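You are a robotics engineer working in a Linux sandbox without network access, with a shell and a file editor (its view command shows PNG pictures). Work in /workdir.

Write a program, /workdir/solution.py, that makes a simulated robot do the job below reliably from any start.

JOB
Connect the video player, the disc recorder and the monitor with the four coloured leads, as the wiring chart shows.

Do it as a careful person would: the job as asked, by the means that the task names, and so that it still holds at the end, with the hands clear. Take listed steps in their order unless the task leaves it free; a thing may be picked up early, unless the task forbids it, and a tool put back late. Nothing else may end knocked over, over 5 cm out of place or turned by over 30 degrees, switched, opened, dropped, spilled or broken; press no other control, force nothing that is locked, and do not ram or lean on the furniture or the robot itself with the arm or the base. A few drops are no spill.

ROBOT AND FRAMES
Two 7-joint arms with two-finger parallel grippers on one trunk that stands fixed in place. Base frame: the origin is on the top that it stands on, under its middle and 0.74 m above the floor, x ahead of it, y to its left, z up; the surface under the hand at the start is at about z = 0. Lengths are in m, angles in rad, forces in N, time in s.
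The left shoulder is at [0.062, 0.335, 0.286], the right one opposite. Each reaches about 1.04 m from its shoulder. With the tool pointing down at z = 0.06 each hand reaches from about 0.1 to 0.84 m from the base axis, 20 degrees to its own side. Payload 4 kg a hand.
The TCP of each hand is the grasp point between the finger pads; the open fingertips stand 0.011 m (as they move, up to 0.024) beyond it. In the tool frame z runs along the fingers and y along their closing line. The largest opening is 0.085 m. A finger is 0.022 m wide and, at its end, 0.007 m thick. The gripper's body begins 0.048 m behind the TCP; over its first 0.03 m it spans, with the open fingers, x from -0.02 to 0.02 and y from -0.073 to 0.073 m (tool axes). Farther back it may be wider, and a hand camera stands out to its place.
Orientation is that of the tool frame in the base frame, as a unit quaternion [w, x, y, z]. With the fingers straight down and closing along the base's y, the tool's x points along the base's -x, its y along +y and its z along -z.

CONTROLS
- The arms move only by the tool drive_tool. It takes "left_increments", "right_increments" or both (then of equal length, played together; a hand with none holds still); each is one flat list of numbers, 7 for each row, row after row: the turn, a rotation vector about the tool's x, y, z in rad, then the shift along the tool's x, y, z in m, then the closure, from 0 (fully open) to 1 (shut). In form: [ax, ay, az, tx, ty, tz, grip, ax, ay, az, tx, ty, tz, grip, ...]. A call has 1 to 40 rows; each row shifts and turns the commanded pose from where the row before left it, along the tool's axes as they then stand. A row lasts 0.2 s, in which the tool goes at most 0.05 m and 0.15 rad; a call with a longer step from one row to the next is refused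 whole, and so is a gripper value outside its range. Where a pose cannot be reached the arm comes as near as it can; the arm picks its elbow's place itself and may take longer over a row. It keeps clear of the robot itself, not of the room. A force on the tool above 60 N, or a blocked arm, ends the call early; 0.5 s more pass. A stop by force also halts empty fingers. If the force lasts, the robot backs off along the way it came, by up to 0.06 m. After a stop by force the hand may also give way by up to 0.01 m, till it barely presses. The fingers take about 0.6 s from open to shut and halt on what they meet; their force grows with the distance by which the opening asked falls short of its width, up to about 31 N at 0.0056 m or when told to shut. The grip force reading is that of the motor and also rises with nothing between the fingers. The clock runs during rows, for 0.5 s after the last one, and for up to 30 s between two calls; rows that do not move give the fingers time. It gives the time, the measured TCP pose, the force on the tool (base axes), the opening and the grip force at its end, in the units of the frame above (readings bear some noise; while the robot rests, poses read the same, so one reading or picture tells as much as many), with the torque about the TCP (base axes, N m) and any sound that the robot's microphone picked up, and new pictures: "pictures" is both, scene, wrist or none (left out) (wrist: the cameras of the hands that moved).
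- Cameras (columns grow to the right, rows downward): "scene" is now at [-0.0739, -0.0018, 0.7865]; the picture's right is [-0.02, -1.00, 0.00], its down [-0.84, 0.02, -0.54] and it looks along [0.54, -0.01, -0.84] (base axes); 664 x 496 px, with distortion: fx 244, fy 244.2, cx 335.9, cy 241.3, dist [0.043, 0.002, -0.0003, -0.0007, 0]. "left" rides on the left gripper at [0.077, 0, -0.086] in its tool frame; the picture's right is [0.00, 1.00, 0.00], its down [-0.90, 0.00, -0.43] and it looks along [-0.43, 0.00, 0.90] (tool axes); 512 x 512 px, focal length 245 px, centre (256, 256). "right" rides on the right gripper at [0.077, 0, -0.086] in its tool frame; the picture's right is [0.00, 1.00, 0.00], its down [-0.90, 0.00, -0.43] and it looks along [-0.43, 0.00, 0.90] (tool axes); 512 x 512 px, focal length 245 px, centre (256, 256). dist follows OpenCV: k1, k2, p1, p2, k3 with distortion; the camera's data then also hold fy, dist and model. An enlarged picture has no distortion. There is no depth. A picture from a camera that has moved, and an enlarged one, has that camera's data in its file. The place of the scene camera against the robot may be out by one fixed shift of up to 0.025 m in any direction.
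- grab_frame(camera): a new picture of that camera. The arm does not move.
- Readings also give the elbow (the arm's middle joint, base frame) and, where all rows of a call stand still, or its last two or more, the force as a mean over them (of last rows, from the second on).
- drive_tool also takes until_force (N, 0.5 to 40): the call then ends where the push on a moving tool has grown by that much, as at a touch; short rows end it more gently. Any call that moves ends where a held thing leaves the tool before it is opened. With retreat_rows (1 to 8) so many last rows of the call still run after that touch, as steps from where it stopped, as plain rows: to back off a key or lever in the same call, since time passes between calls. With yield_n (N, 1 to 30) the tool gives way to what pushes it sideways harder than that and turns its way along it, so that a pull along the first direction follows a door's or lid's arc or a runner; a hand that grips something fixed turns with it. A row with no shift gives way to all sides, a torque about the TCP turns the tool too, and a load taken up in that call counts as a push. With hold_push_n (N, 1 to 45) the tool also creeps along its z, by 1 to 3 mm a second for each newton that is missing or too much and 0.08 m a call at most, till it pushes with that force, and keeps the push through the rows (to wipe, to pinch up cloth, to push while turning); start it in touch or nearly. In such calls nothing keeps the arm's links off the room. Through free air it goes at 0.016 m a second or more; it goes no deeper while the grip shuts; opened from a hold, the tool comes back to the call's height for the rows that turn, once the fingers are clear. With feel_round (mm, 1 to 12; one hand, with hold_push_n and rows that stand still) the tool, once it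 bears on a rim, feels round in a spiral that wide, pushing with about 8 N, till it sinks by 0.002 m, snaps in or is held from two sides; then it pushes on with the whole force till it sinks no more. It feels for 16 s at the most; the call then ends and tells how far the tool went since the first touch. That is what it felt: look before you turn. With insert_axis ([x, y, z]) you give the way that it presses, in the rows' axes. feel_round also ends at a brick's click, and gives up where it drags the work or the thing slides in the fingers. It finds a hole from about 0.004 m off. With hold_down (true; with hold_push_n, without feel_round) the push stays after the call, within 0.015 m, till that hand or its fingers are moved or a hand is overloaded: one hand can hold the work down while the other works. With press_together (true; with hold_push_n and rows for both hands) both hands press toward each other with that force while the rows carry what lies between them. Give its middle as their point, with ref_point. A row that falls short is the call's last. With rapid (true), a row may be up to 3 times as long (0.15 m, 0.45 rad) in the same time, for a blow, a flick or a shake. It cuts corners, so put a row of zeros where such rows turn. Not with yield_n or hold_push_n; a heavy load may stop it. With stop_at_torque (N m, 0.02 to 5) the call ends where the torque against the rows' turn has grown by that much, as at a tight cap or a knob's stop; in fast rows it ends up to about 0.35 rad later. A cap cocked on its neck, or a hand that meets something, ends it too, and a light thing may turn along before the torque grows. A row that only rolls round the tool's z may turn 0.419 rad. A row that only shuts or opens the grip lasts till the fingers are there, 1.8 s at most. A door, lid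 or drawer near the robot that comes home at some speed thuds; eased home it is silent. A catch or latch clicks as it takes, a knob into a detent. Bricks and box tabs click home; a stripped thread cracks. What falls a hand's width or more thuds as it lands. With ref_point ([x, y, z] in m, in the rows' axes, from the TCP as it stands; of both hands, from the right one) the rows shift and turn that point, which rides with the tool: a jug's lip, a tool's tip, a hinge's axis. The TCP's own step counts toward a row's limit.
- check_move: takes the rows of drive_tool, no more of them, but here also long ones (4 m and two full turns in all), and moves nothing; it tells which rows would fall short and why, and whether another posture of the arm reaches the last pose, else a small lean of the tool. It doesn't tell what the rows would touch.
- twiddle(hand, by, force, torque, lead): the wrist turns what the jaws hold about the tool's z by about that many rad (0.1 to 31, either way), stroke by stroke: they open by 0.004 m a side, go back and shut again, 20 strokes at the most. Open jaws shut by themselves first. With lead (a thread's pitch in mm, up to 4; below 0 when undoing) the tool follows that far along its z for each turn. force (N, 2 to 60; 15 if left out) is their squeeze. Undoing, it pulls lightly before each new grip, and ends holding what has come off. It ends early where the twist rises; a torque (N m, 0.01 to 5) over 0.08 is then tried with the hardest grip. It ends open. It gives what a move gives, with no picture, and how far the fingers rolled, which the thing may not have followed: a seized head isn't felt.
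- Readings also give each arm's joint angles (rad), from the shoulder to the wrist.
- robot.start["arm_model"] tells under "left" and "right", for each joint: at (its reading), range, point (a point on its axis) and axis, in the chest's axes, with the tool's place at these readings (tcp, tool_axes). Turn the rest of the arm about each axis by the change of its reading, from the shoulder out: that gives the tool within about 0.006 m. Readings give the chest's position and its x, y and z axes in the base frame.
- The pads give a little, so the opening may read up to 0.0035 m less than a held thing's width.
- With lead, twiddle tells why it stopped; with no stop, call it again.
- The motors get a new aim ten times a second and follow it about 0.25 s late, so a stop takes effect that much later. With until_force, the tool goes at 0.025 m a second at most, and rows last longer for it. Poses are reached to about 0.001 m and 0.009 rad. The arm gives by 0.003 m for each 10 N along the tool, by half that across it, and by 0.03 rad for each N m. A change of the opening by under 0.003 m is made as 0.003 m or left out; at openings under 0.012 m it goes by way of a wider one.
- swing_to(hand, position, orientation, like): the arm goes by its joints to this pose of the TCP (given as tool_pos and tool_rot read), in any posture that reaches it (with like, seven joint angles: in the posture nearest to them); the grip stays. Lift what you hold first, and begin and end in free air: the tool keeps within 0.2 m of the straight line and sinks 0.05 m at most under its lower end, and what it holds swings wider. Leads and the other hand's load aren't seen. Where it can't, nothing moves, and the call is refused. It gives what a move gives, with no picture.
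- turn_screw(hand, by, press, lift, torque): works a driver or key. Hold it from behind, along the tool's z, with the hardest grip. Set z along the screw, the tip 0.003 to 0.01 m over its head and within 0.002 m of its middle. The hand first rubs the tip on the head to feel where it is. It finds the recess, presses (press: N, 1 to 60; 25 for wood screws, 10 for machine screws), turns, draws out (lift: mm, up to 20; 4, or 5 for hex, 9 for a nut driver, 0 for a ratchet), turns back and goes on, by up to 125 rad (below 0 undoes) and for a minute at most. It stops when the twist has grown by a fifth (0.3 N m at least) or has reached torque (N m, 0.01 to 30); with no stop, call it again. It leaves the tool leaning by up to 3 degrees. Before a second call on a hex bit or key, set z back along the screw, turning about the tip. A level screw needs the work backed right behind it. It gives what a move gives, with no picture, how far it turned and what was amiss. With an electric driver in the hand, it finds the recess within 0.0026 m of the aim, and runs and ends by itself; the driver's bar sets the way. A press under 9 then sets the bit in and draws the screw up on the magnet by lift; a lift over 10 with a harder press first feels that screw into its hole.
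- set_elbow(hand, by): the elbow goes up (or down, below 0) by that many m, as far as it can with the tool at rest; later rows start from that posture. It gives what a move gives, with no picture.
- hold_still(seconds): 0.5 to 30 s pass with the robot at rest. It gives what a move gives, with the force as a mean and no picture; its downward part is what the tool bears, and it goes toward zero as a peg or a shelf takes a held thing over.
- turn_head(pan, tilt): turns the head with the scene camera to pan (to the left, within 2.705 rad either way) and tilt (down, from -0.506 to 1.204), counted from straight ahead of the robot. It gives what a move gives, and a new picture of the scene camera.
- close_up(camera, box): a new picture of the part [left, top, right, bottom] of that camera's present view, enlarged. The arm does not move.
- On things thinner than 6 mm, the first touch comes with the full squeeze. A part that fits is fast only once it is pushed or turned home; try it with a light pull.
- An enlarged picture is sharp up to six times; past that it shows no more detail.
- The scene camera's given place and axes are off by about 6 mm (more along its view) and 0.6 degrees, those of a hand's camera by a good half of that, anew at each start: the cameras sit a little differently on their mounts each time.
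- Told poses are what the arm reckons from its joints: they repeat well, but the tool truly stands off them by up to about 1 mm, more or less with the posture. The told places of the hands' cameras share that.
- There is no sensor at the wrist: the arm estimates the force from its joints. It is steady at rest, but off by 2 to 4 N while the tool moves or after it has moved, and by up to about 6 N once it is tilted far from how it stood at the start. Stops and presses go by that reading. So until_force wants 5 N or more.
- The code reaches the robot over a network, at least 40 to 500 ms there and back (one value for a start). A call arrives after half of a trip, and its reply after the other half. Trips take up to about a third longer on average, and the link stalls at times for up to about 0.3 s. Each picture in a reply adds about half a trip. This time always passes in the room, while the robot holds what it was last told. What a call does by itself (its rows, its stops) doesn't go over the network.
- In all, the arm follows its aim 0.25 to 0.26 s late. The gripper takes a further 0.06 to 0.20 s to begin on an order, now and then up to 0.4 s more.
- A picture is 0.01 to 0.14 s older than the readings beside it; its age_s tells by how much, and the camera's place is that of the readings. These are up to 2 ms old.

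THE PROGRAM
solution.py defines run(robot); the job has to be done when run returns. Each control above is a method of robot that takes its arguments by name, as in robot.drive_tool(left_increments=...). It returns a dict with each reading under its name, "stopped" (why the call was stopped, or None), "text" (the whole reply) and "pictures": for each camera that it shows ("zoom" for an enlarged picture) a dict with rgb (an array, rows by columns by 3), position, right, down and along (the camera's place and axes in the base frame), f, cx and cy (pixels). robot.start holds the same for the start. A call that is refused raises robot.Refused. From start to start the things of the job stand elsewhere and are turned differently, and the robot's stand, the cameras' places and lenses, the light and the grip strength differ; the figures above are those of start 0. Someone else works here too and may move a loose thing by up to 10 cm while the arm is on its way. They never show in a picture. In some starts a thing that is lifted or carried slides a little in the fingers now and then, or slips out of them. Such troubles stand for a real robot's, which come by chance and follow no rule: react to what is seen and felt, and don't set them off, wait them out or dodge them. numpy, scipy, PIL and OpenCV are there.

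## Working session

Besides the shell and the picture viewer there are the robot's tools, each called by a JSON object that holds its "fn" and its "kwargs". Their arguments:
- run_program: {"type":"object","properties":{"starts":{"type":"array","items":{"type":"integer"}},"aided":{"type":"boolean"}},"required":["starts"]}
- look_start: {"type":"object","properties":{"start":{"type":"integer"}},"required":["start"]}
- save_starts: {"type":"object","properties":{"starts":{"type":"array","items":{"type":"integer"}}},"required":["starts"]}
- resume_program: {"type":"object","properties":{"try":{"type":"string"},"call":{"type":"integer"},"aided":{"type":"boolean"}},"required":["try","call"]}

Start 0 reads:
time_s: 0.0
left_tool_pos: [0.3362, 0.1679, 0.39]
left_tool_rot: [0.0, -0.001, 1.0, 0.0]
left_contact_force: [0.0, 0.0, 0.0]
left_torque: [0.0, 0.0, 0.0]
left_width: 0.0853
left_finger_force: 0.0
left_joint angles: [0.382, 0.017, -0.145, 1.576, 0.002, 1.548, 2.611]
left_elbow: [0.0681, 0.3331, 0.7069]
right_tool_pos: [0.3594, -0.111, 0.3744]
right_tool_rot: [0.001, -0.001, 1.0, 0.001]
right_contact_force: [0.0, 0.0, 0.0]
right_torque: [0.0, 0.0, 0.0]
right_width: 0.0853
right_finger_force: 0.0
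right_joint angles: [0.283, 0.157, -0.415, 1.485, 0.063, 1.511, 2.447]
right_elbow: [0.1219, -0.318, 0.702]
chest position: [0.0001, -0.0001, 0.2859]
chest axes: [[1.0, -0.0002, 0.0], [0.0002, 1.0, 0.0], [0.0, 0.0, 1.0]]
head pan, tilt: [-0.021, 1.002]
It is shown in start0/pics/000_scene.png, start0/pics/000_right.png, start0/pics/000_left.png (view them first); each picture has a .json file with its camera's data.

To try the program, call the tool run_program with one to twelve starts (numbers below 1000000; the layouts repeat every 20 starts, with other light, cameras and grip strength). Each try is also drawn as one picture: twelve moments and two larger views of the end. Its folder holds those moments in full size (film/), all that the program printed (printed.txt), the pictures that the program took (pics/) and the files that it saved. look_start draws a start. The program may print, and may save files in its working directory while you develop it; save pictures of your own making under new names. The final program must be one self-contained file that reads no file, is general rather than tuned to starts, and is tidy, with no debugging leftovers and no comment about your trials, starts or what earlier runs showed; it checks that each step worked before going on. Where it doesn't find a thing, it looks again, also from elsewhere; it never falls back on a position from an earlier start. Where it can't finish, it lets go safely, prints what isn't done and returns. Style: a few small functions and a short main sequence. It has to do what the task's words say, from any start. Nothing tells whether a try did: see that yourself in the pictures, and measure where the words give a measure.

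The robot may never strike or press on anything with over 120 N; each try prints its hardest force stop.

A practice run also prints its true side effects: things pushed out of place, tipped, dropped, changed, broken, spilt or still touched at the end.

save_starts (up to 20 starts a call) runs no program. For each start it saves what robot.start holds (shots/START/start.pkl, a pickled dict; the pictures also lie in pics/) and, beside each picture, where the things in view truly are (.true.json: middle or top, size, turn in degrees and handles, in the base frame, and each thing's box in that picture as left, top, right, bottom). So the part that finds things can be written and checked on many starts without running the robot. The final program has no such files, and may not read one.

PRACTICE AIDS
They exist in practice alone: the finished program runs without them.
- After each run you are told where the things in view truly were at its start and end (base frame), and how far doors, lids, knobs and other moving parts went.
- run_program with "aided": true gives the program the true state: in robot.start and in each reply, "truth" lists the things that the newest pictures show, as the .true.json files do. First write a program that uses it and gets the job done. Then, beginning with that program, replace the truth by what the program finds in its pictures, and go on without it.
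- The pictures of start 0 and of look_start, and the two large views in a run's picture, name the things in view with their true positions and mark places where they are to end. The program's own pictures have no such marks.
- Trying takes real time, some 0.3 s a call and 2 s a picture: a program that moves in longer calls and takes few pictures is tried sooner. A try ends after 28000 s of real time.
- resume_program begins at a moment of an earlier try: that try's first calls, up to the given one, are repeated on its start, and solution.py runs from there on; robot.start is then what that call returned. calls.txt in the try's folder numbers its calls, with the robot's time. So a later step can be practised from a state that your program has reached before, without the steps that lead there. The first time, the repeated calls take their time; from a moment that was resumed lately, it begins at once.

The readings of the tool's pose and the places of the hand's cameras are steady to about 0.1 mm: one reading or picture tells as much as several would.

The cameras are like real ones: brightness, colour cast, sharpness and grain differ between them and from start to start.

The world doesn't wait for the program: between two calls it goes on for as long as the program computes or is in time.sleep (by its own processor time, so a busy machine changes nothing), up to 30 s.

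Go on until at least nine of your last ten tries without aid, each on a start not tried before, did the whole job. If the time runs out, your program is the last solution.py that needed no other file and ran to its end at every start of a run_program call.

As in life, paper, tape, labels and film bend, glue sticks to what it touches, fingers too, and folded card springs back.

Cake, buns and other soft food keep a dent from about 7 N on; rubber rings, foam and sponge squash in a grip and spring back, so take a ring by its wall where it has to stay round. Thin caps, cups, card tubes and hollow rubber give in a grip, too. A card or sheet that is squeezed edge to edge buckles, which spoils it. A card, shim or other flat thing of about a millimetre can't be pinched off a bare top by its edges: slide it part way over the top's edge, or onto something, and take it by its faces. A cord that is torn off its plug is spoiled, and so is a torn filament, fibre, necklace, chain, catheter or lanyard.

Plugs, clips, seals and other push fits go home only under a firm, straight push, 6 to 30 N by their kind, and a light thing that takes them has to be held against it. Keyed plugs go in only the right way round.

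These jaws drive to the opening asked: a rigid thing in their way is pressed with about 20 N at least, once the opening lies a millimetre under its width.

```bash
cd /workdir; ls -laR . | head -50; cat start0/pics/*.json; nproc; free -g; python3 -c "import cv2, scipy, numpy; print(cv2.__version__, scipy.__version__, numpy.__version__)"
```

```text
.:
total 16
drwxr-xr-x  4 agent agent 4096 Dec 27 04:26 .
drwxr-xr-x 22 root  root  4096 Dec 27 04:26 ..
drwxr-xr-x  2 agent agent 4096 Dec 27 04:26 pics
drwxr-xr-x  3 agent agent 4096 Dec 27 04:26 start0

./pics:
total 8
drwxr-xr-x 2 agent agent 4096 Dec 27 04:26 .
drwxr-xr-x 4 agent agent 4096 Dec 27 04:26 ..

./start0:
total 12
drwxr-xr-x 3 agent agent 4096 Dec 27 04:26 .
drwxr-xr-x 4 agent agent 4096 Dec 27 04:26 ..
drwxr-xr-x 2 agent agent 4096 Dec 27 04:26 pics

./start0/pics:
total 1276
drwxr-xr-x 2 agent agent   4096 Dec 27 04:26 .
drwxr-xr-x 3 agent agent   4096 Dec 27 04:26 ..
-rw-r--r-- 1 agent agent    197 Jan  1  1970 000_left.json
-rw-r--r-- 1 agent agent 360145 Jan  1  1970 000_left.png
-rw-r--r-- 1 agent agent    195 Jan  1  1970 000_right.json
-rw-r--r-- 1 agent agent 401057 Jan  1  1970 000_right.png
-rw-r--r-- 1 agent agent    278 Jan  1  1970 000_scene.json
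-rw-r--r-- 1 agent agent 521247 Jan  1  1970 000_scene.png
{"position": [0.2591, 0.1689, 0.4764], "right": [-0.0001, 1.0, -0.0008], "down": [0.9022, 0.0004, 0.4314], "along": [0.4314, -0.0007, -0.9022], "f": 245.3, "cx": 256.0, "cy": 256.0, "age_s": 0.094}{"position": [0.2821, -0.1115, 0.4601], "right": [-0.0004, 1.0, 0.0017], "down": [0.9018, -0.0004, 0.432], "along": [0.432, 0.0018, -0.9018], "f": 245.3, "cx": 256.0, "cy": 256.0, "age_s": 0.083}{"position": [-0.0739, -0.0018, 0.7865], "right": [-0.0219, -0.9998, 0.0], "down": [-0.8424, 0.0185, -0.5386], "along": [0.5385, -0.0118, -0.8426], "f": 244.0, "cx": 335.9, "cy": 241.3, "fy": 244.2, "dist": [0.043, 0.002, -0.0003, -0.0007, 0], "model": "radial", "age_s": 0.097}2
               total        used        free      shared  buff/cache   available
Mem:               3           0           3           0           0           3
Swap:              0           0           0
4.12.0 1.16.1 2.3.5
```

View /workdir/start0/pics/000_scene.png

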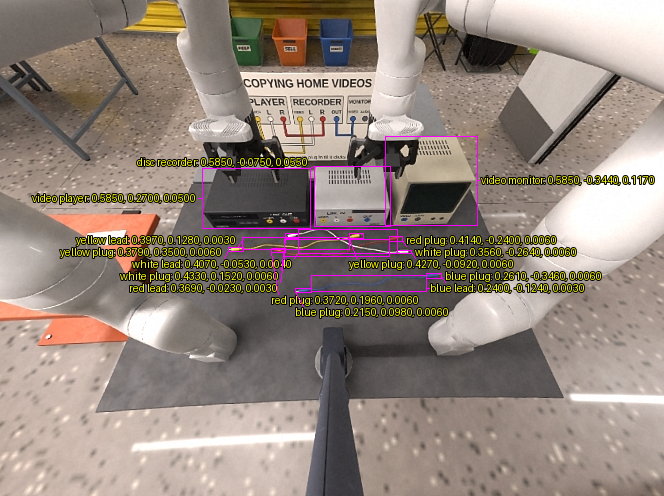

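View /workdir/start0/pics/000_right.png

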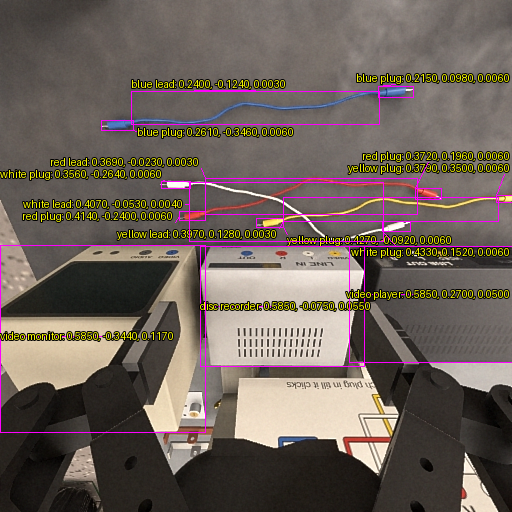

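View /workdir/start0/pics/000_left.png

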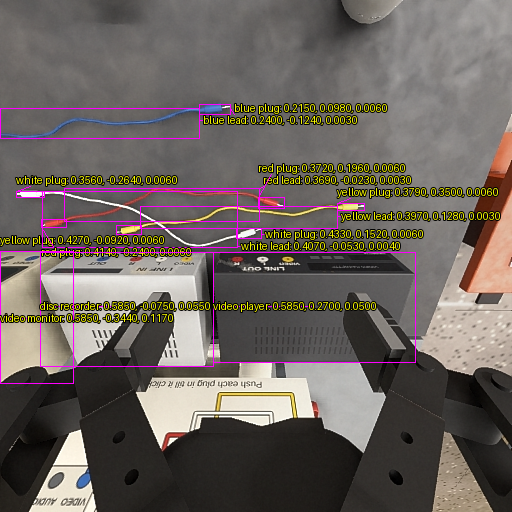

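{"fn": "save_starts", "kwargs": {"starts": [0,1,2,3,4,5,6,7,8,9,10,11,12,13,14,15,16,17,18,19]}}

```text
shots/0: start.pkl, pics/000_scene.true.json, pics/000_right.true.json, pics/000_left.true.json
shots/1: start.pkl, pics/000_scene.true.json, pics/000_right.true.json, pics/000_left.true.json
shots/2: start.pkl, pics/000_scene.true.json, pics/000_right.true.json, pics/000_left.true.json
shots/3: start.pkl, pics/000_scene.true.json, pics/000_right.true.json, pics/000_left.true.json
shots/4: start.pkl, pics/000_scene.true.json, pics/000_right.true.json, pics/000_left.true.json
shots/5: start.pkl, pics/000_scene.true.json, pics/000_right.true.json, pics/000_left.true.json
shots/6: start.pkl, pics/000_scene.true.json, pics/000_right.true.json, pics/000_left.true.json
shots/7: start.pkl, pics/000_scene.true.json, pics/000_right.true.json, pics/000_left.true.json
shots/8: start.pkl, pics/000_scene.true.json, pics/000_right.true.json, pics/000_left.true.json
shots/9: start.pkl, pics/000_scene.true.json, pics/000_right.true.json, pics/000_left.true.json
shots/10: start.pkl, pics/000_scene.true.json, pics/000_right.true.json, pics/000_left.true.json
shots/11: start.pkl, pics/000_scene.true.json, pics/000_right.true.json, pics/000_left.true.json
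shots/12: start.pkl, pics/000_scene.true.json, pics/000_right.true.json, pics/000_left.true.json
shots/13: start.pkl, pics/000_scene.true.json, pics/000_right.true.json, pics/000_left.true.json
shots/14: start.pkl, pics/000_scene.true.json, pics/000_right.true.json, pics/000_left.true.json
shots/15: start.pkl, pics/000_scene.true.json, pics/000_right.true.json, pics/000_left.true.json
shots/16: start.pkl, pics/000_scene.true.json, pics/000_right.true.json, pics/000_left.true.json
shots/17: start.pkl, pics/000_scene.true.json, pics/000_right.true.json, pics/000_left.true.json
shots/18: start.pkl, pics/000_scene.true.json, pics/000_right.true.json, pics/000_left.true.json
shots/19: start.pkl, pics/000_scene.true.json, pics/000_right.true.json, pics/000_left.true.json
```

{"fn": "look_start", "kwargs": {"start": 1}}

```text
time_s: 0.0
left_tool_pos: [0.4724, 0.2692, 0.3211]
left_tool_rot: [0.001, -0.001, 1.0, 0.0]
left_contact_force: [0.0, 0.0, 0.0]
left_torque: [0.0, 0.0, 0.0]
left_width: 0.0851
left_finger_force: 0.1
left_joint angles: [-0.593, 0.483, -1.164, 1.484, 0.445, 1.464, 2.566]
left_elbow: [0.2132, 0.4439, 0.661]
right_tool_pos: [0.4431, -0.1236, 0.3069]
right_tool_rot: [0.001, 0.0, 1.0, 0.0]
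right_contact_force: [0.0, 0.0, 0.0]
right_torque: [0.0, 0.0, 0.0]
right_width: 0.0851
right_finger_force: 0.0
right_joint angles: [0.044, 0.384, -0.658, 1.468, 0.236, 1.37, 2.428]
right_elbow: [0.2142, -0.33, 0.6781]
chest position: [0.0001, 0.0001, 0.2859]
chest axes: [[1.0, -0.0002, 0.0], [0.0002, 1.0, 0.0], [0.0, 0.0, 1.0]]
pictures: runs/002_start1/pics/000_scene.png, runs/002_start1/pics/000_right.png, runs/002_start1/pics/000_left.png
```

```bash
cd /workdir; ls shots/0 shots/0/pics; cat shots/0/pics/000_scene.true.json; echo; python3 -c "
import pickle
s=pickle.load(open('shots/0/start.pkl','rb'))
for k,v in s.items():
    if k=='pictures':
        for c,p in v.items(): print(c,{a:(b if a!='rgb' else b.shape) for a,b in p.items()})
    else: print(k,':',v)
"
```

```text
shots/0:
pics
start.pkl

shots/0/pics:
000_left.json
000_left.png
000_left.true.json
000_right.json
000_right.png
000_right.true.json
000_scene.json
000_scene.png
000_scene.true.json
{"time_s": 0.0, "things": [{"name": "yellow lead", "centre": [0.397, 0.128, 0.003], "corners": [[0.422, -0.068, 0.006], [0.381, 0.326, 0.006], [0.381, 0.326, 0.006], [0.422, -0.068, 0.006]], "top_z": 0.006, "box": [242, 237, 349, 249]}, {"name": "yellow plug", "centre": [0.379, 0.35, 0.006], "size": [0.012, 0.012, 0.052], "yaw": 5.0, "tilt": 90, "foot_top_z": [-0.001, 0.013], "box": [228, 247, 243, 251]}, {"name": "yellow plug", "centre": [0.427, -0.092, 0.006], "size": [0.012, 0.012, 0.052], "yaw": -169.0, "tilt": 90, "foot_top_z": [-0.001, 0.013], "box": [349, 233, 363, 238]}, {"name": "white lead", "centre": [0.407, -0.053, 0.004], "corners": [[0.441, 0.13, 0.006], [0.441, 0.13, 0.006], [0.356, -0.24, 0.006], [0.356, -0.24, 0.006]], "top_z": 0.007, "box": [298, 229, 397, 253]}, {"name": "white plug", "centre": [0.433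, 0.152, 0.006], "size": [0.012, 0.012, 0.052], "yaw": -162.0, "tilt": 90, "foot_top_z": [-0.001, 0.013], "box": [285, 233, 298, 238]}, {"name": "white plug", "centre": [0.356, -0.264, 0.006], "size": [0.012, 0.012, 0.052], "yaw": 1.0, "tilt": 90, "foot_top_z": [-0.001, 0.013], "box": [397, 250, 411, 253]}, {"name": "red lead", "centre": [0.369, -0.023, 0.003], "corners": [[0.409, -0.217, 0.006], [0.365, 0.173, 0.006], [0.365, 0.173, 0.006], [0.409, -0.217, 0.006]], "top_z": 0.006, "box": [284, 239, 389, 256]}, {"name": "red plug", "centre": [0.372, 0.196, 0.006], "size": [0.012, 0.012, 0.052], "yaw": -16.0, "tilt": 90, "foot_top_z": [-0.001, 0.013], "box": [271, 248, 285, 252]}, {"name": "red plug", "centre": [0.414, -0.24, 0.006], "size": [0.012, 0.012, 0.052], "yaw": -169.0, "tilt": 90, "foot_top_z": [-0.001, 0.013], "box": [389, 236, 402, 241]}, {"name": "blue lead", "centre": [0.24, -0.124, 0.003], "corners": [[0.259, -0.322, 0.006], [0.218, 0.074, 0.006], [0.218, 0.074, 0.006], [0.259, -0.322, 0.006]], "top_z": 0.006, "box": [311, 275, 426, 291]}, {"name": "blue plug", "centre": [0.215, 0.098, 0.006], "size": [0.012, 0.012, 0.052], "yaw": 7.0, "tilt": 90, "foot_top_z": [-0.001, 0.013], "box": [295, 288, 311, 292]}, {"name": "blue plug", "centre": [0.261, -0.346, 0.006], "size": [0.012, 0.012, 0.052], "yaw": -175.0, "tilt": 90, "foot_top_z": [-0.001, 0.013], "box": [426, 273, 441, 278]}, {"name": "disc recorder", "centre": [0.585, -0.075, 0.055], "size": [0.27, 0.22, 0.109], "yaw": -90.0, "tilt": 0, "foot_top_z": [0.0, 0.109], "box": [314, 166, 390, 226]}, {"name": "video monitor", "centre": [0.585, -0.344, 0.117], "size": [0.21, 0.22, 0.234], "yaw": -89.0, "tilt": 0, "foot_top_z": [0.0, 0.234], "box": [385, 136, 477, 225]}, {"name": "video player", "centre": [0.585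, 0.27, 0.05], "size": [0.36, 0.22, 0.099], "yaw": -90.0, "tilt": 0, "foot_top_z": [0.0, 0.099], "box": [202, 168, 310, 228]}]}
stopped : None
text : time_s: 0.0
left_tool_pos: [0.3362, 0.1679, 0.39]
left_tool_rot: [0.0, -0.001, 1.0, 0.0]
left_contact_force: [0.0, 0.0, 0.0]
left_torque: [0.0, 0.0, 0.0]
left_width: 0.0853
left_finger_force: 0.0
left_joint angles: [0.382, 0.017, -0.145, 1.576, 0.002, 1.548, 2.611]
left_elbow: [0.0681, 0.3331, 0.7069]
right_tool_pos: [0.3594, -0.111, 0.3744]
right_tool_rot: [0.001, -0.001, 1.0, 0.001]
right_contact_force: [0.0, 0.0, 0.0]
right_torque: [0.0, 0.0, 0.0]
right_width: 0.0853
right_finger_force: 0.0
right_joint angles: [0.283, 0.157, -0.415, 1.485, 0.063, 1.511, 2.447]
right_elbow: [0.1219, -0.318, 0.702]
chest position: [0.0001, -0.0001, 0.2859]
chest axes: [[1.0, -0.0002, 0.0], [0.0002, 1.0, 0.0], [0.0, 0.0, 1.0]]
head pan, tilt: [-0.021, 1.002]
time_s : 0.0
left_tool_pos : [0.3362, 0.1679, 0.39]
left_tool_rot : [0.0, -0.001, 1.0, 0.0]
left_contact_force : [0.0, 0.0, 0.0]
left_torque : [0.0, 0.0, 0.0]
left_width : 0.0853
left_finger_force : 0.0
left_joint angles : [0.382, 0.017, -0.145, 1.576, 0.002, 1.548, 2.611]
left_elbow : [0.0681, 0.3331, 0.7069]
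right_tool_pos : [0.3594, -0.111, 0.3744]
right_tool_rot : [0.001, -0.001, 1.0, 0.001]
right_contact_force : [0.0, 0.0, 0.0]
right_torque : [0.0, 0.0, 0.0]
right_width : 0.0853
right_finger_force : 0.0
right_joint angles : [0.283, 0.157, -0.415, 1.485, 0.063, 1.511, 2.447]
right_elbow : [0.1219, -0.318, 0.702]
chest position : [0.0001, -0.0001, 0.2859]
chest axes : [[1.0, -0.0002, 0.0], [0.0002, 1.0, 0.0], [0.0, 0.0, 1.0]]
head pan, tilt : [-0.021, 1.002]
scene {'position': array([-0.0739, -0.0018,  0.7865]), 'right': array([-0.0219, -0.9998,  0.    ]), 'down': array([-0.8424,  0.0185, -0.5386]), 'along': array([ 0.5385, -0.0118, -0.8426]), 'f': 244.0, 'cx': 335.9, 'cy': 241.3, 'fy': 244.2, 'dist': array([ 0.043 ,  0.002 , -0.0003, -0.0007,  0.    ]), 'model': 'radial', 'age_s': 0.097, 'rgb': (496, 664, 3)}
right {'position': array([ 0.2821, -0.1115,  0.4601]), 'right': array([-4.0e-04,  1.0e+00,  1.7e-03]), 'down': array([ 9.018e-01, -4.000e-04,  4.320e-01]), 'along': array([ 0.432 ,  0.0018, -0.9018]), 'f': 245.3, 'cx': 256.0, 'cy': 256.0, 'age_s': 0.083, 'rgb': (512, 512, 3)}
left {'position': array([0.2591, 0.1689, 0.4764]), 'right': array([-1.e-04,  1.e+00, -8.e-04]), 'down': array([9.022e-01, 4.000e-04, 4.314e-01]), 'along': array([ 4.314e-01, -7.000e-04, -9.022e-01]), 'f': 245.3, 'cx': 256.0, 'cy': 256.0, 'age_s': 0.094, 'rgb': (512, 512, 3)}
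arm_model : {'left': {'at': [0.38258, 0.0178, -0.14573, 1.57568, 0.00244, 1.54776, 2.61171], 'range': [[-3.05433, 3.05433], [-2.19911, 2.19911], [-3.05433, 3.05433], [0.03491, 2.53073], [-3.05433, 3.05433], [-2.04204, 2.04204], [-3.05433, 3.05433]], 'point': [[0.06, 0.33, -0.1283], [0.062, 0.335, 0.0], [0.0679, 0.3395, 0.2104], [0.0681, 0.3326, 0.4207], [0.2449, 0.222, 0.4161], [0.3363, 0.1685, 0.4137], [0.3362, 0.1683, 0.2462]], 'axis': [[0.0, 0.0, -1.0], [0.3734, 0.9277, 0.0], [0.0166, -0.0067, 0.9998], [0.5041, 0.8637, -0.0026], [0.8634, -0.504, -0.0225], [0.5041, 0.8636, -0.0002], [0.0003, -0.0004, -1.0]], 'slides': [False, False, False, False, False, False, False], 'tcp': [0.3363, 0.1682, 0.1042], 'tool_axes': [[-1.0, -0.0016, -0.0003], [-0.0016, 1.0, -0.0004], [0.0003, -0.0004, -1.0]]}, 'right': {'at': [0.28239, 0.15725, -0.41469, 1.48458, 0.06248, 1.51093, 2.44748], 'range': [[-3.05433, 3.05433], [-2.19911, 2.19911], [-3.05433, 3.05433], [0.03491, 2.53073], [-3.05433, 3.05433], [-2.04204, 2.04204], [-3.05433, 3.05433]], 'point': [[0.06, -0.33, -0.1283], [0.0615, -0.3352, 0.0], [0.0949, -0.3321, 0.2078], [0.1225, -0.318, 0.416], [0.2781, -0.1797, 0.4044], [0.3591, -0.1117, 0.3982], [0.3592, -0.1112, 0.2308]], 'axis': [[0.0, 0.0, 1.0], [-0.2787, 0.9604, 0.0], [-0.1505, -0.0437, -0.9876], [-0.6373, 0.768, 0.0631], [-0.7659, -0.6403, 0.0578], [-0.6413, 0.7673, 0.0008], [-0.001, -0.0019, 1.0]], 'slides': [False, False, False, False, False, False, False], 'tcp': [0.3593, -0.111, 0.0887], 'tool_axes': [[-1.0, -0.0022, -0.0011], [-0.0022, 1.0, 0.0019], [0.001, 0.0019, -1.0]]}}
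```

View /workdir/shots/1/pics/000_scene.png

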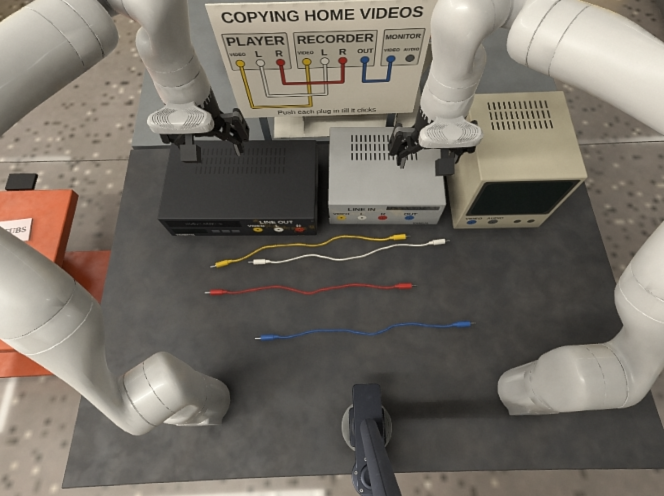

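```bash
cd /workdir; mkdir -p tmp; cat > tmp/mont.py <<'E'
import cv2, numpy as np, pickle, json
for g in range(4):
    ims=[]
    for s in range(g*5,g*5+5):
        im=cv2.imread(f'shots/{s}/pics/000_scene.png')
        im=im[0:400]
        cv2.putText(im,str(s),(10,30),0,1,(0,255,255),2)
        ims.append(im)
    ims.append(np.zeros_like(ims[0]))
    cv2.imwrite(f'tmp/m{g}.png',np.vstack([np.hstack(ims[i:i+2]) for i in (0,2,4)]))
for s in range(20):
    t=json.load(open(f'shots/{s}/pics/000_scene.true.json'))['things']
    st=pickle.load(open(f'shots/{s}/start.pkl','rb'))
    print(s,'cam',st['pictures']['scene']['position'],st['pictures']['scene']['f'],st['pictures']['left']['f'],st['pictures']['left']['rgb'].shape, st['chest position'], st['head pan, tilt'])
    for x in t:
        if 'lead' in x['name']: continue
        if 'plug' in x['name']: continue
        print('    ',x['name'],x['centre'],x['size'],x['yaw'])
    print('    ',[(x['name'][0],x['centre'],x['yaw']) for x in t if 'plug' in x['name']])
E
python3 tmp/mont.py
```

```text
0 cam [-0.0739 -0.0018  0.7865] 244.0 245.3 (512, 512, 3) [0.0001, -0.0001, 0.2859] [-0.021, 1.002]
     disc recorder [0.585, -0.075, 0.055] [0.27, 0.22, 0.109] -90.0
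     video monitor [0.585, -0.344, 0.117] [0.21, 0.22, 0.234] -89.0
     video player [0.585, 0.27, 0.05] [0.36, 0.22, 0.099] -90.0
     [('y', [0.379, 0.35, 0.006], 5.0), ('y', [0.427, -0.092, 0.006], -169.0), ('w', [0.433, 0.152, 0.006], -162.0), ('w', [0.356, -0.264, 0.006], 1.0), ('r', [0.372, 0.196, 0.006], -16.0), ('r', [0.414, -0.24, 0.006], -169.0), ('b', [0.215, 0.098, 0.006], 7.0), ('b', [0.261, -0.346, 0.006], -175.0)]Traceback (most recent call last):
  File "/workdir/tmp/mont.py", line 14, in <module>
    print(s,'cam',st['pictures']['scene']['position'],st['pictures']['scene']['f'],st['pictures']['left']['f'],st['pictures']['left']['rgb'].shape, st['chest position'], st['head pan, tilt'])
                                                                                                                                                                          ~~^^^^^^^^^^^^^^^^^^
KeyError: 'head pan, tilt'
```

View /workdir/tmp/m0.png

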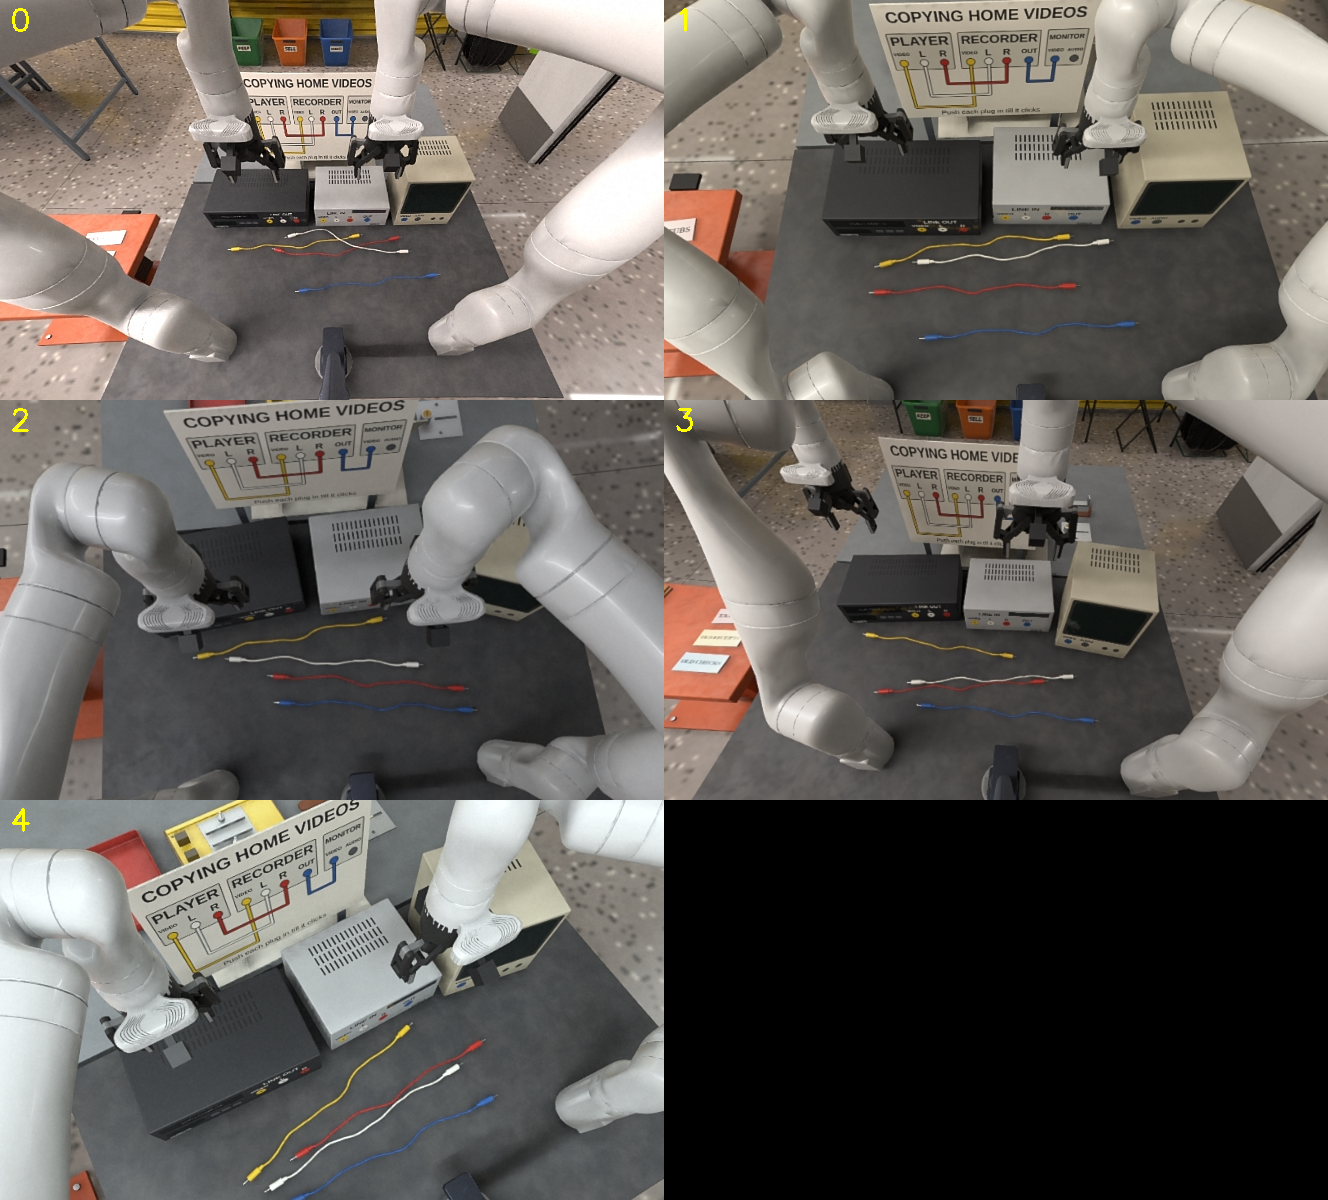

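View /workdir/tmp/m1.png

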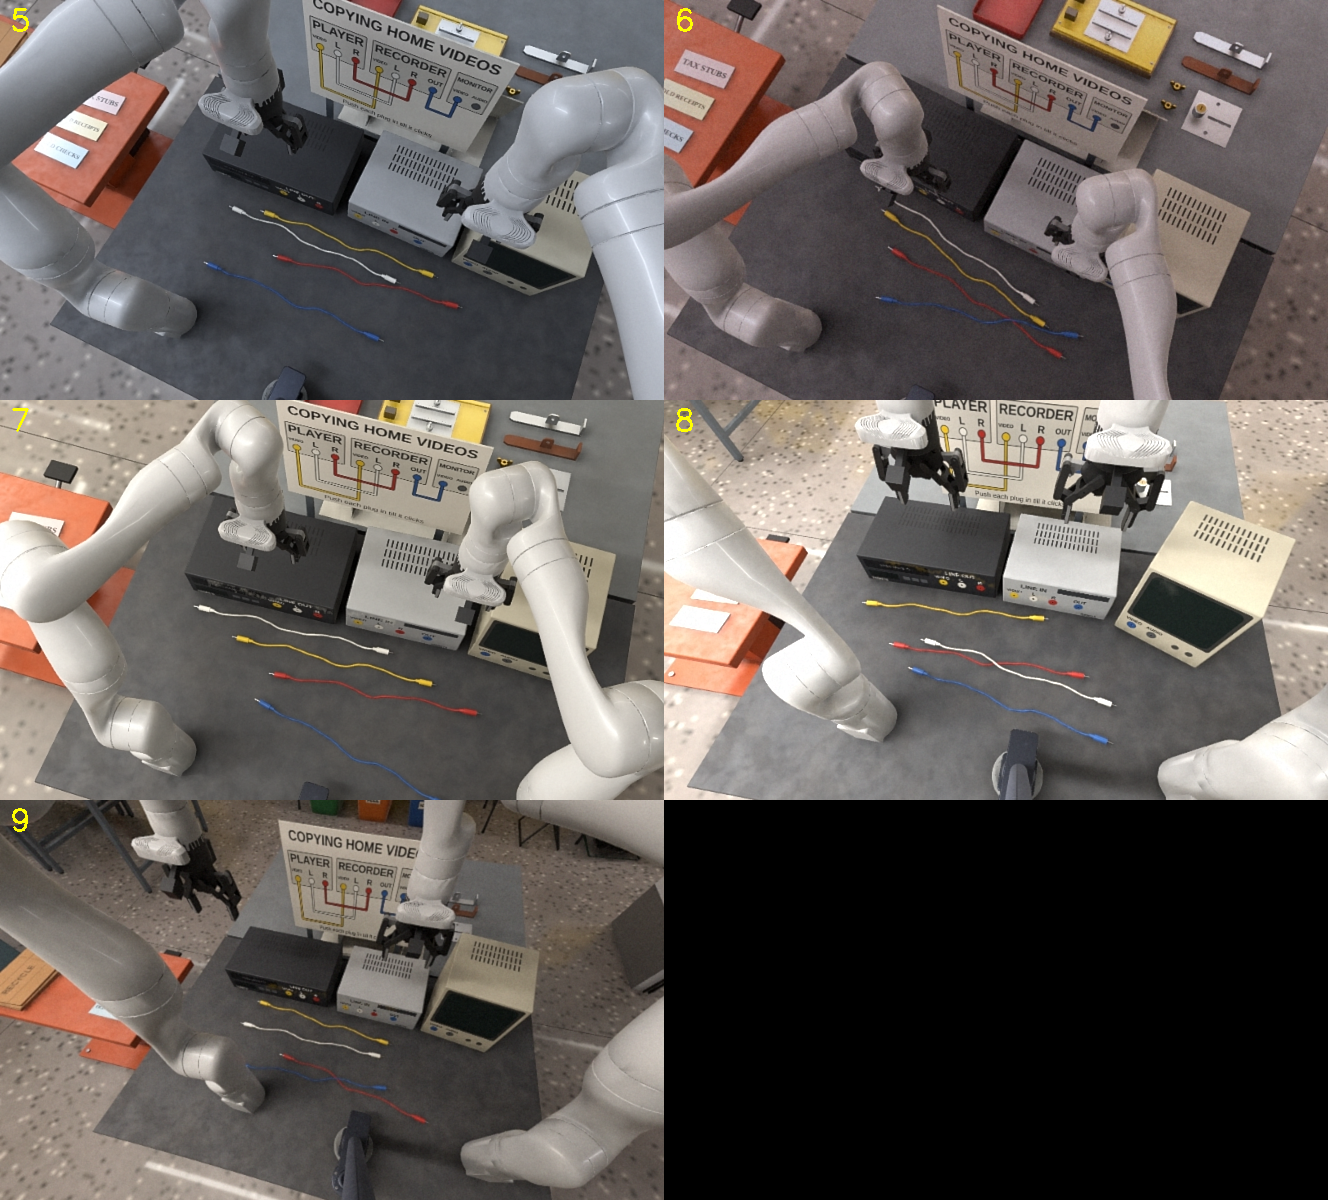

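```bash
cd /workdir; sed -i "s/st\['head pan, tilt'\]/st.get('head pan, tilt')/" tmp/mont.py; python3 tmp/mont.py
```

```text
0 cam [-0.0739 -0.0018  0.7865] 244.0 245.3 (512, 512, 3) [0.0001, -0.0001, 0.2859] [-0.021, 1.002]
     disc recorder [0.585, -0.075, 0.055] [0.27, 0.22, 0.109] -90.0
     video monitor [0.585, -0.344, 0.117] [0.21, 0.22, 0.234] -89.0
     video player [0.585, 0.27, 0.05] [0.36, 0.22, 0.099] -90.0
     [('y', [0.379, 0.35, 0.006], 5.0), ('y', [0.427, -0.092, 0.006], -169.0), ('w', [0.433, 0.152, 0.006], -162.0), ('w', [0.356, -0.264, 0.006], 1.0), ('r', [0.372, 0.196, 0.006], -16.0), ('r', [0.414, -0.24, 0.006], -169.0), ('b', [0.215, 0.098, 0.006], 7.0), ('b', [0.261, -0.346, 0.006], -175.0)]
1 cam [-0.0055  0.0518  0.9854] 428.4 245.3 (512, 512, 3) [0.0001, 0.0001, 0.2859] None
     video player [0.552, 0.272, 0.05] [0.36, 0.22, 0.099] -92.0
     disc recorder [0.571, -0.076, 0.055] [0.27, 0.22, 0.109] -92.0
     video monitor [0.55, -0.351, 0.117] [0.21, 0.22, 0.234] -91.0
     [('y', [0.369, 0.327, 0.006], 17.0), ('y', [0.424, -0.111, 0.006], -177.0), ('w', [0.371, 0.237, 0.006], 1.0), ('w', [0.408, -0.205, 0.006], -175.0), ('r', [0.298, 0.333, 0.006], 1.0), ('r', [0.298, -0.112, 0.006], 179.0), ('b', [0.189, 0.211, 0.006], 3.0), ('b', [0.204, -0.234, 0.006], -179.0)]
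2 cam [0.1843 0.045  1.0433] 410.9 245.3 (512, 512, 3) [-0.0001, -0.0, 0.2857] None
     video player [0.562, 0.28, 0.05] [0.36, 0.22, 0.099] -84.0
     disc recorder [0.569, -0.08, 0.055] [0.27, 0.22, 0.109] -88.0
     video monitor [0.527, -0.384, 0.117] [0.21, 0.22, 0.234] -110.0
     [('y', [0.382, 0.354, 0.006], 7.0), ('y', [0.429, -0.089, 0.006], -174.0), ('w', [0.365, 0.278, 0.006], -7.0), ('w', [0.305, -0.164, 0.006], 172.0), ('r', [0.311, 0.174, 0.006], -9.0), ('r', [0.236, -0.266, 0.006], 169.0), ('b', [0.244, 0.163, 0.006], -7.0), ('b', [0.182, -0.279, 0.006], 171.0)]
3 cam [-0.075   0.0069  0.7855] 284.7 245.3 (512, 512, 3) [0.0001, 0.0001, 0.2858] [0.082, 1.012]
     video player [0.568, 0.372, 0.05] [0.36, 0.22, 0.099] -83.0
     video monitor [0.504, -0.25, 0.117] [0.21, 0.22, 0.234] -98.0
     disc recorder [0.565, 0.026, 0.055] [0.27, 0.22, 0.109] -88.0
     [('y', [0.397, 0.456, 0.006], -4.0), ('y', [0.36, 0.011, 0.006], 175.0), ('w', [0.249, 0.273, 0.006], 8.0), ('w', [0.305, -0.169, 0.006], -173.0), ('r', [0.214, 0.357, 0.006], 10.0), ('r', [0.282, -0.084, 0.006], -172.0), ('b', [0.182, 0.229, 0.006], 0.0), ('b', [0.18, -0.217, 0.006], 179.0)]
4 cam [0.1298 0.2116 1.0236] 482.3 245.3 (512, 512, 3) [-0.0001, -0.0, 0.2858] None
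     video player [0.522, 0.268, 0.05] [0.36, 0.22, 0.099] -94.0
     disc recorder [0.535, -0.075, 0.055] [0.27, 0.22, 0.109] -90.0
     video monitor [0.502, -0.349, 0.117] [0.21, 0.22, 0.234] -100.0
     [('y', [0.274, 0.326, 0.006], 15.0), ('y', [0.385, -0.105, 0.006], -166.0), ('w', [0.234, 0.296, 0.006], 4.0), ('w', [0.257, -0.15, 0.006], -178.0), ('r', [0.263, 0.222, 0.006], 3.0), ('r', [0.278, -0.224, 0.006], -179.0), ('b', [0.188, 0.273, 0.006], -2.0), ('b', [0.165, -0.173, 0.006], 176.0)]
5 cam [ 0.129  -0.0651  1.0301] 404.1 245.3 (512, 512, 3) [0.0001, -0.0, 0.2859] None
     video monitor [0.584, -0.339, 0.117] [0.21, 0.22, 0.234] -90.0
     video player [0.559, 0.279, 0.05] [0.36, 0.22, 0.099] -87.0
     disc recorder [0.585, -0.075, 0.055] [0.27, 0.22, 0.109] -90.0
     [('y', [0.393, 0.252, 0.006], 4.0), ('y', [0.42, -0.194, 0.006], -177.0), ('w', [0.367, 0.333, 0.006], 0.0), ('w', [0.366, -0.113, 0.006], 179.0), ('r', [0.299, 0.164, 0.006], 10.0), ('r', [0.372, -0.276, 0.006], -172.0), ('b', [0.206, 0.316, 0.006], 2.0), ('b', [0.217, -0.13, 0.006], -179.0)]
6 cam [ 0.1464 -0.1205  1.3802] 575.2 245.3 (512, 512, 3) [0.0, 0.0, 0.2859] None
     video monitor [0.578, -0.338, 0.117] [0.21, 0.22, 0.234] -91.0
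     disc recorder [0.569, -0.078, 0.055] [0.27, 0.22, 0.109] -90.0
     video player [0.582, 0.263, 0.05] [0.36, 0.22, 0.099] -92.0
     [('y', [0.391, 0.281, 0.006], -9.0), ('y', [0.32, -0.16, 0.006], 174.0), ('w', [0.437, 0.323, 0.006], -10.0), ('w', [0.358, -0.116, 0.006], 169.0), ('r', [0.317, 0.219, 0.006], -2.0), ('r', [0.272, -0.225, 0.006], 173.0), ('b', [0.207, 0.188, 0.006], 16.0), ('b', [0.327, -0.24, 0.006], -162.0)]
7 cam [-0.0483 -0.0884  1.3449] 594.1 245.3 (512, 512, 3) [-0.0001, -0.0001, 0.2858] None
     video monitor [0.578, -0.35, 0.117] [0.21, 0.22, 0.234] -92.0
     video player [0.557, 0.264, 0.05] [0.36, 0.22, 0.099] -88.0
     disc recorder [0.577, -0.075, 0.055] [0.27, 0.22, 0.109] -87.0
     [('y', [0.356, 0.28, 0.006], 3.0), ('y', [0.377, -0.165, 0.006], -178.0), ('w', [0.404, 0.396, 0.006], 3.0), ('w', [0.424, -0.05, 0.006], -178.0), ('r', [0.296, 0.166, 0.006], 7.0), ('r', [0.339, -0.278, 0.006], -175.0), ('b', [0.221, 0.177, 0.006], -12.0), ('b', [0.124, -0.258, 0.006], 167.0)]
8 cam [-0.0828  0.0152  0.7797] 331.6 245.3 (512, 512, 3) [-0.0001, -0.0, 0.286] [0.195, 1.084]
     video player [0.539, 0.311, 0.05] [0.36, 0.22, 0.099] -90.0
     disc recorder [0.53, -0.028, 0.055] [0.27, 0.22, 0.109] -92.0
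     video monitor [0.463, -0.323, 0.117] [0.21, 0.22, 0.234] -114.0
     [('y', [0.351, 0.452, 0.006], 6.0), ('y', [0.389, 0.008, 0.006], -176.0), ('w', [0.269, 0.267, 0.006], -5.0), ('w', [0.195, -0.172, 0.006], 170.0), ('r', [0.245, 0.34, 0.006], 1.0), ('r', [0.25, -0.106, 0.006], 179.0), ('b', [0.188, 0.273, 0.006], -9.0), ('b', [0.111, -0.166, 0.006], 169.0)]
9 cam [-0.0848  0.0201  0.779 ] 260.3 245.3 (512, 512, 3) [-0.0, -0.0, 0.2857] [0.262, 1.093]
     disc recorder [0.526, 0.017, 0.055] [0.27, 0.22, 0.109] -92.0
     video monitor [0.509, -0.257, 0.117] [0.21, 0.22, 0.234] -98.0
     video player [0.535, 0.37, 0.05] [0.36, 0.22, 0.099] -90.0
     [('y', [0.386, 0.415, 0.006], -5.0), ('y', [0.341, -0.028, 0.006], 174.0), ('w', [0.288, 0.434, 0.006], 0.0), ('w', [0.286, -0.012, 0.006], 179.0), ('r', [0.208, 0.265, 0.006], -6.0), ('r', [0.121, -0.171, 0.006], 168.0), ('b', [0.146, 0.395, 0.006], 5.0), ('b', [0.184, -0.048, 0.006], -172.0)]
10 cam [ 0.0408 -0.073   1.3976] 597.4 245.3 (512, 512, 3) [-0.0001, 0.0001, 0.2858] None
     disc recorder [0.567, -0.083, 0.055] [0.27, 0.22, 0.109] -89.0
     video monitor [0.571, -0.353, 0.117] [0.21, 0.22, 0.234] -96.0
     video player [0.587, 0.266, 0.05] [0.36, 0.22, 0.099] -89.0
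     [('y', [0.37, 0.336, 0.006], 4.0), ('y', [0.41, -0.108, 0.006], -175.0), ('w', [0.425, 0.227, 0.006], -6.0), ('w', [0.372, -0.216, 0.006], 172.0), ('r', [0.223, 0.274, 0.006], 10.0), ('r', [0.293, -0.166, 0.006], -172.0), ('b', [0.189, 0.062, 0.006], 1.0), ('b', [0.192, -0.384, 0.006], 180.0)]
11 cam [0.1969 0.1534 1.0376] 448.8 245.3 (512, 512, 3) [-0.0, 0.0, 0.286] None
     video player [0.553, 0.272, 0.05] [0.36, 0.22, 0.099] -86.0
     disc recorder [0.563, -0.073, 0.055] [0.27, 0.22, 0.109] -89.0
     video monitor [0.507, -0.375, 0.117] [0.21, 0.22, 0.234] -120.0
     [('y', [0.403, 0.322, 0.006], 1.0), ('y', [0.405, -0.124, 0.006], 180.0), ('w', [0.359, 0.262, 0.006], -7.0), ('w', [0.297, -0.179, 0.006], 171.0), ('r', [0.296, 0.371, 0.006], -2.0), ('r', [0.273, -0.074, 0.006], 173.0), ('b', [0.254, 0.149, 0.006], 4.0), ('b', [0.281, -0.296, 0.006], -177.0)]
12 cam [0.2616 0.018  1.0651] 413.1 245.3 (512, 512, 3) [0.0001, 0.0, 0.2858] None
     disc recorder [0.585, -0.075, 0.055] [0.27, 0.22, 0.109] -90.0
     video player [0.559, 0.275, 0.05] [0.36, 0.22, 0.099] -91.0
     video monitor [0.583, -0.354, 0.117] [0.21, 0.22, 0.234] -90.0
     [('y', [0.363, 0.316, 0.006], 4.0), ('y', [0.392, -0.129, 0.006], -176.0), ('w', [0.341, 0.214, 0.006], -1.0), ('w', [0.278, -0.223, 0.006], 173.0), ('r', [0.286, 0.229, 0.006], 7.0), ('r', [0.402, -0.201, 0.006], -164.0), ('b', [0.221, 0.147, 0.006], -7.0), ('b', [0.161, -0.295, 0.006], 171.0)]
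13 cam [ 0.1742 -0.3951  1.0043] 559.6 245.3 (512, 512, 3) [0.0003, 0.0002, 0.2857] None
     video monitor [0.426, -0.453, 0.117] [0.21, 0.22, 0.234] -96.0
     disc recorder [0.468, -0.18, 0.055] [0.27, 0.22, 0.109] -90.0
     video player [0.459, 0.177, 0.05] [0.36, 0.22, 0.099] -82.0
     [('y', [0.292, 0.276, 0.006], 2.0), ('y', [0.307, -0.169, 0.006], -179.0), ('w', [0.237, 0.281, 0.006], 4.0), ('w', [0.266, -0.164, 0.006], -177.0), ('r', [0.118, 0.216, 0.006], 11.0), ('r', [0.189, -0.224, 0.006], -172.0), ('b', [0.159, 0.011, 0.006], -174.0)]
14 cam [-0.078  -0.0144  0.7838] 262.0 245.3 (512, 512, 3) [0.0001, 0.0001, 0.2858] [-0.175, 1.033]
     video monitor [0.558, -0.397, 0.117] [0.21, 0.22, 0.234] -99.0
     disc recorder [0.584, -0.116, 0.055] [0.27, 0.22, 0.109] -91.0
     video player [0.584, 0.226, 0.05] [0.36, 0.22, 0.099] -91.0
     [('y', [0.398, 0.199, 0.006], -2.0), ('y', [0.375, -0.247, 0.006], 176.0), ('w', [0.263, 0.105, 0.006], 4.0), ('w', [0.286, -0.341, 0.006], -178.0), ('r', [0.263, 0.179, 0.006], -11.0), ('r', [0.174, -0.258, 0.006], 167.0), ('b', [0.213, 0.095, 0.006], -10.0), ('b', [0.134, -0.344, 0.006], 169.0)]
15 cam [ 0.2743 -0.1703  1.0563] 409.9 245.3 (512, 512, 3) [-0.0001, -0.0, 0.2858] None
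     video player [0.563, 0.172, 0.05] [0.36, 0.22, 0.099] -91.0
     video monitor [0.585, -0.445, 0.117] [0.21, 0.22, 0.234] -90.0
     disc recorder [0.56, -0.18, 0.055] [0.27, 0.22, 0.109] -93.0
     leaflet [0.834, -0.1, 0.133] [0.42, 0.193, 0.265] 90.0
     [('y', [0.386, 0.149, 0.006], -10.0), ('y', [0.307, -0.29, 0.006], 163.0), ('w', [0.348, 0.236, 0.006], -3.0), ('w', [0.294, -0.206, 0.006], 167.0), ('r', [0.281, 0.123, 0.006], -13.0), ('r', [0.181, -0.308, 0.006], 156.0), ('b', [0.213, 0.047, 0.006], -15.0), ('b', [0.203, -0.392, 0.006], 168.0)]
16 cam [-0.0924 -1.4466  0.8588] 672.0 245.3 (512, 512, 3) [0.0002, 0.0001, 0.2856] None
     video monitor [0.547, -0.388, 0.117] [0.21, 0.22, 0.234] -90.0
     disc recorder [0.579, -0.128, 0.055] [0.27, 0.22, 0.109] -92.0
     video player [0.552, 0.214, 0.05] [0.36, 0.22, 0.099] -91.0
     [('y', [0.412, 0.239, 0.006], 1.0), ('y', [0.413, -0.207, 0.006], 180.0), ('w', [0.338, 0.21, 0.006], -3.0), ('w', [0.309, -0.235, 0.006], 176.0), ('r', [0.29, 0.25, 0.006], -1.0), ('r', [0.276, -0.196, 0.006], 177.0), ('b', [0.235, 0.121, 0.006], -4.0), ('b', [0.203, -0.324, 0.006], 175.0)]
17 cam [ 0.2696 -0.7723  0.5125] 555.4 245.3 (512, 512, 3) [-0.0001, -0.0001, 0.2859] None
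     disc recorder [0.585, -0.025, 0.055] [0.27, 0.22, 0.109] -90.0
     video monitor [0.568, -0.302, 0.117] [0.21, 0.22, 0.234] -101.0
     video player [0.552, 0.315, 0.05] [0.36, 0.22, 0.099] -94.0
     [('y', [0.351, 0.38, 0.006], 180.0), ('y', [0.385, -0.064, 0.006], 3.0), ('w', [0.37, 0.29, 0.006], 0.0), ('w', [0.339, -0.153, 0.006], 176.0), ('r', [0.262, 0.248, 0.006], 2.0), ('r', [0.258, -0.199, 0.006], 179.0), ('b', [0.229, 0.131, 0.006], 0.0), ('b', [0.325, -0.298, 0.006], -169.0)]
18 cam [0.1156 0.1176 1.3807] 633.3 245.3 (512, 512, 3) [-0.0002, 0.0001, 0.2858] None
     video player [0.578, 0.225, 0.05] [0.36, 0.22, 0.099] -88.0
     video monitor [0.549, -0.402, 0.117] [0.21, 0.22, 0.234] -93.0
     disc recorder [0.569, -0.116, 0.055] [0.27, 0.22, 0.109] -87.0
     [('y', [0.419, 0.321, 0.006], -5.0), ('y', [0.414, -0.123, 0.006], -169.0), ('w', [0.367, 0.167, 0.006], 1.0), ('w', [0.365, -0.278, 0.006], 179.0), ('r', [0.216, 0.161, 0.006], 27.0), ('r', [0.244, -0.272, 0.006], -167.0), ('b', [0.191, 0.053, 0.006], 16.0), ('b', [0.351, -0.356, 0.006], -143.0)]
19 cam [-0.0757  0.0148  0.7859] 343.1 245.3 (512, 512, 3) [-0.0001, -0.0, 0.2859] [0.175, 1.009]
     video player [0.582, 0.322, 0.05] [0.36, 0.22, 0.099] -88.0
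     video monitor [0.539, -0.305, 0.117] [0.21, 0.22, 0.234] -101.0
     disc recorder [0.585, -0.025, 0.055] [0.27, 0.22, 0.109] -90.0
     [('y', [0.412, 0.35, 0.006], -2.0), ('y', [0.39, -0.095, 0.006], 177.0), ('w', [0.364, 0.437, 0.006], -2.0), ('w', [0.345, -0.008, 0.006], 177.0), ('r', [0.233, 0.217, 0.006], 4.0), ('r', [0.257, -0.228, 0.006], -178.0), ('b', [0.308, 0.193, 0.006], 5.0), ('b', [0.339, -0.252, 0.006], -177.0)]
```

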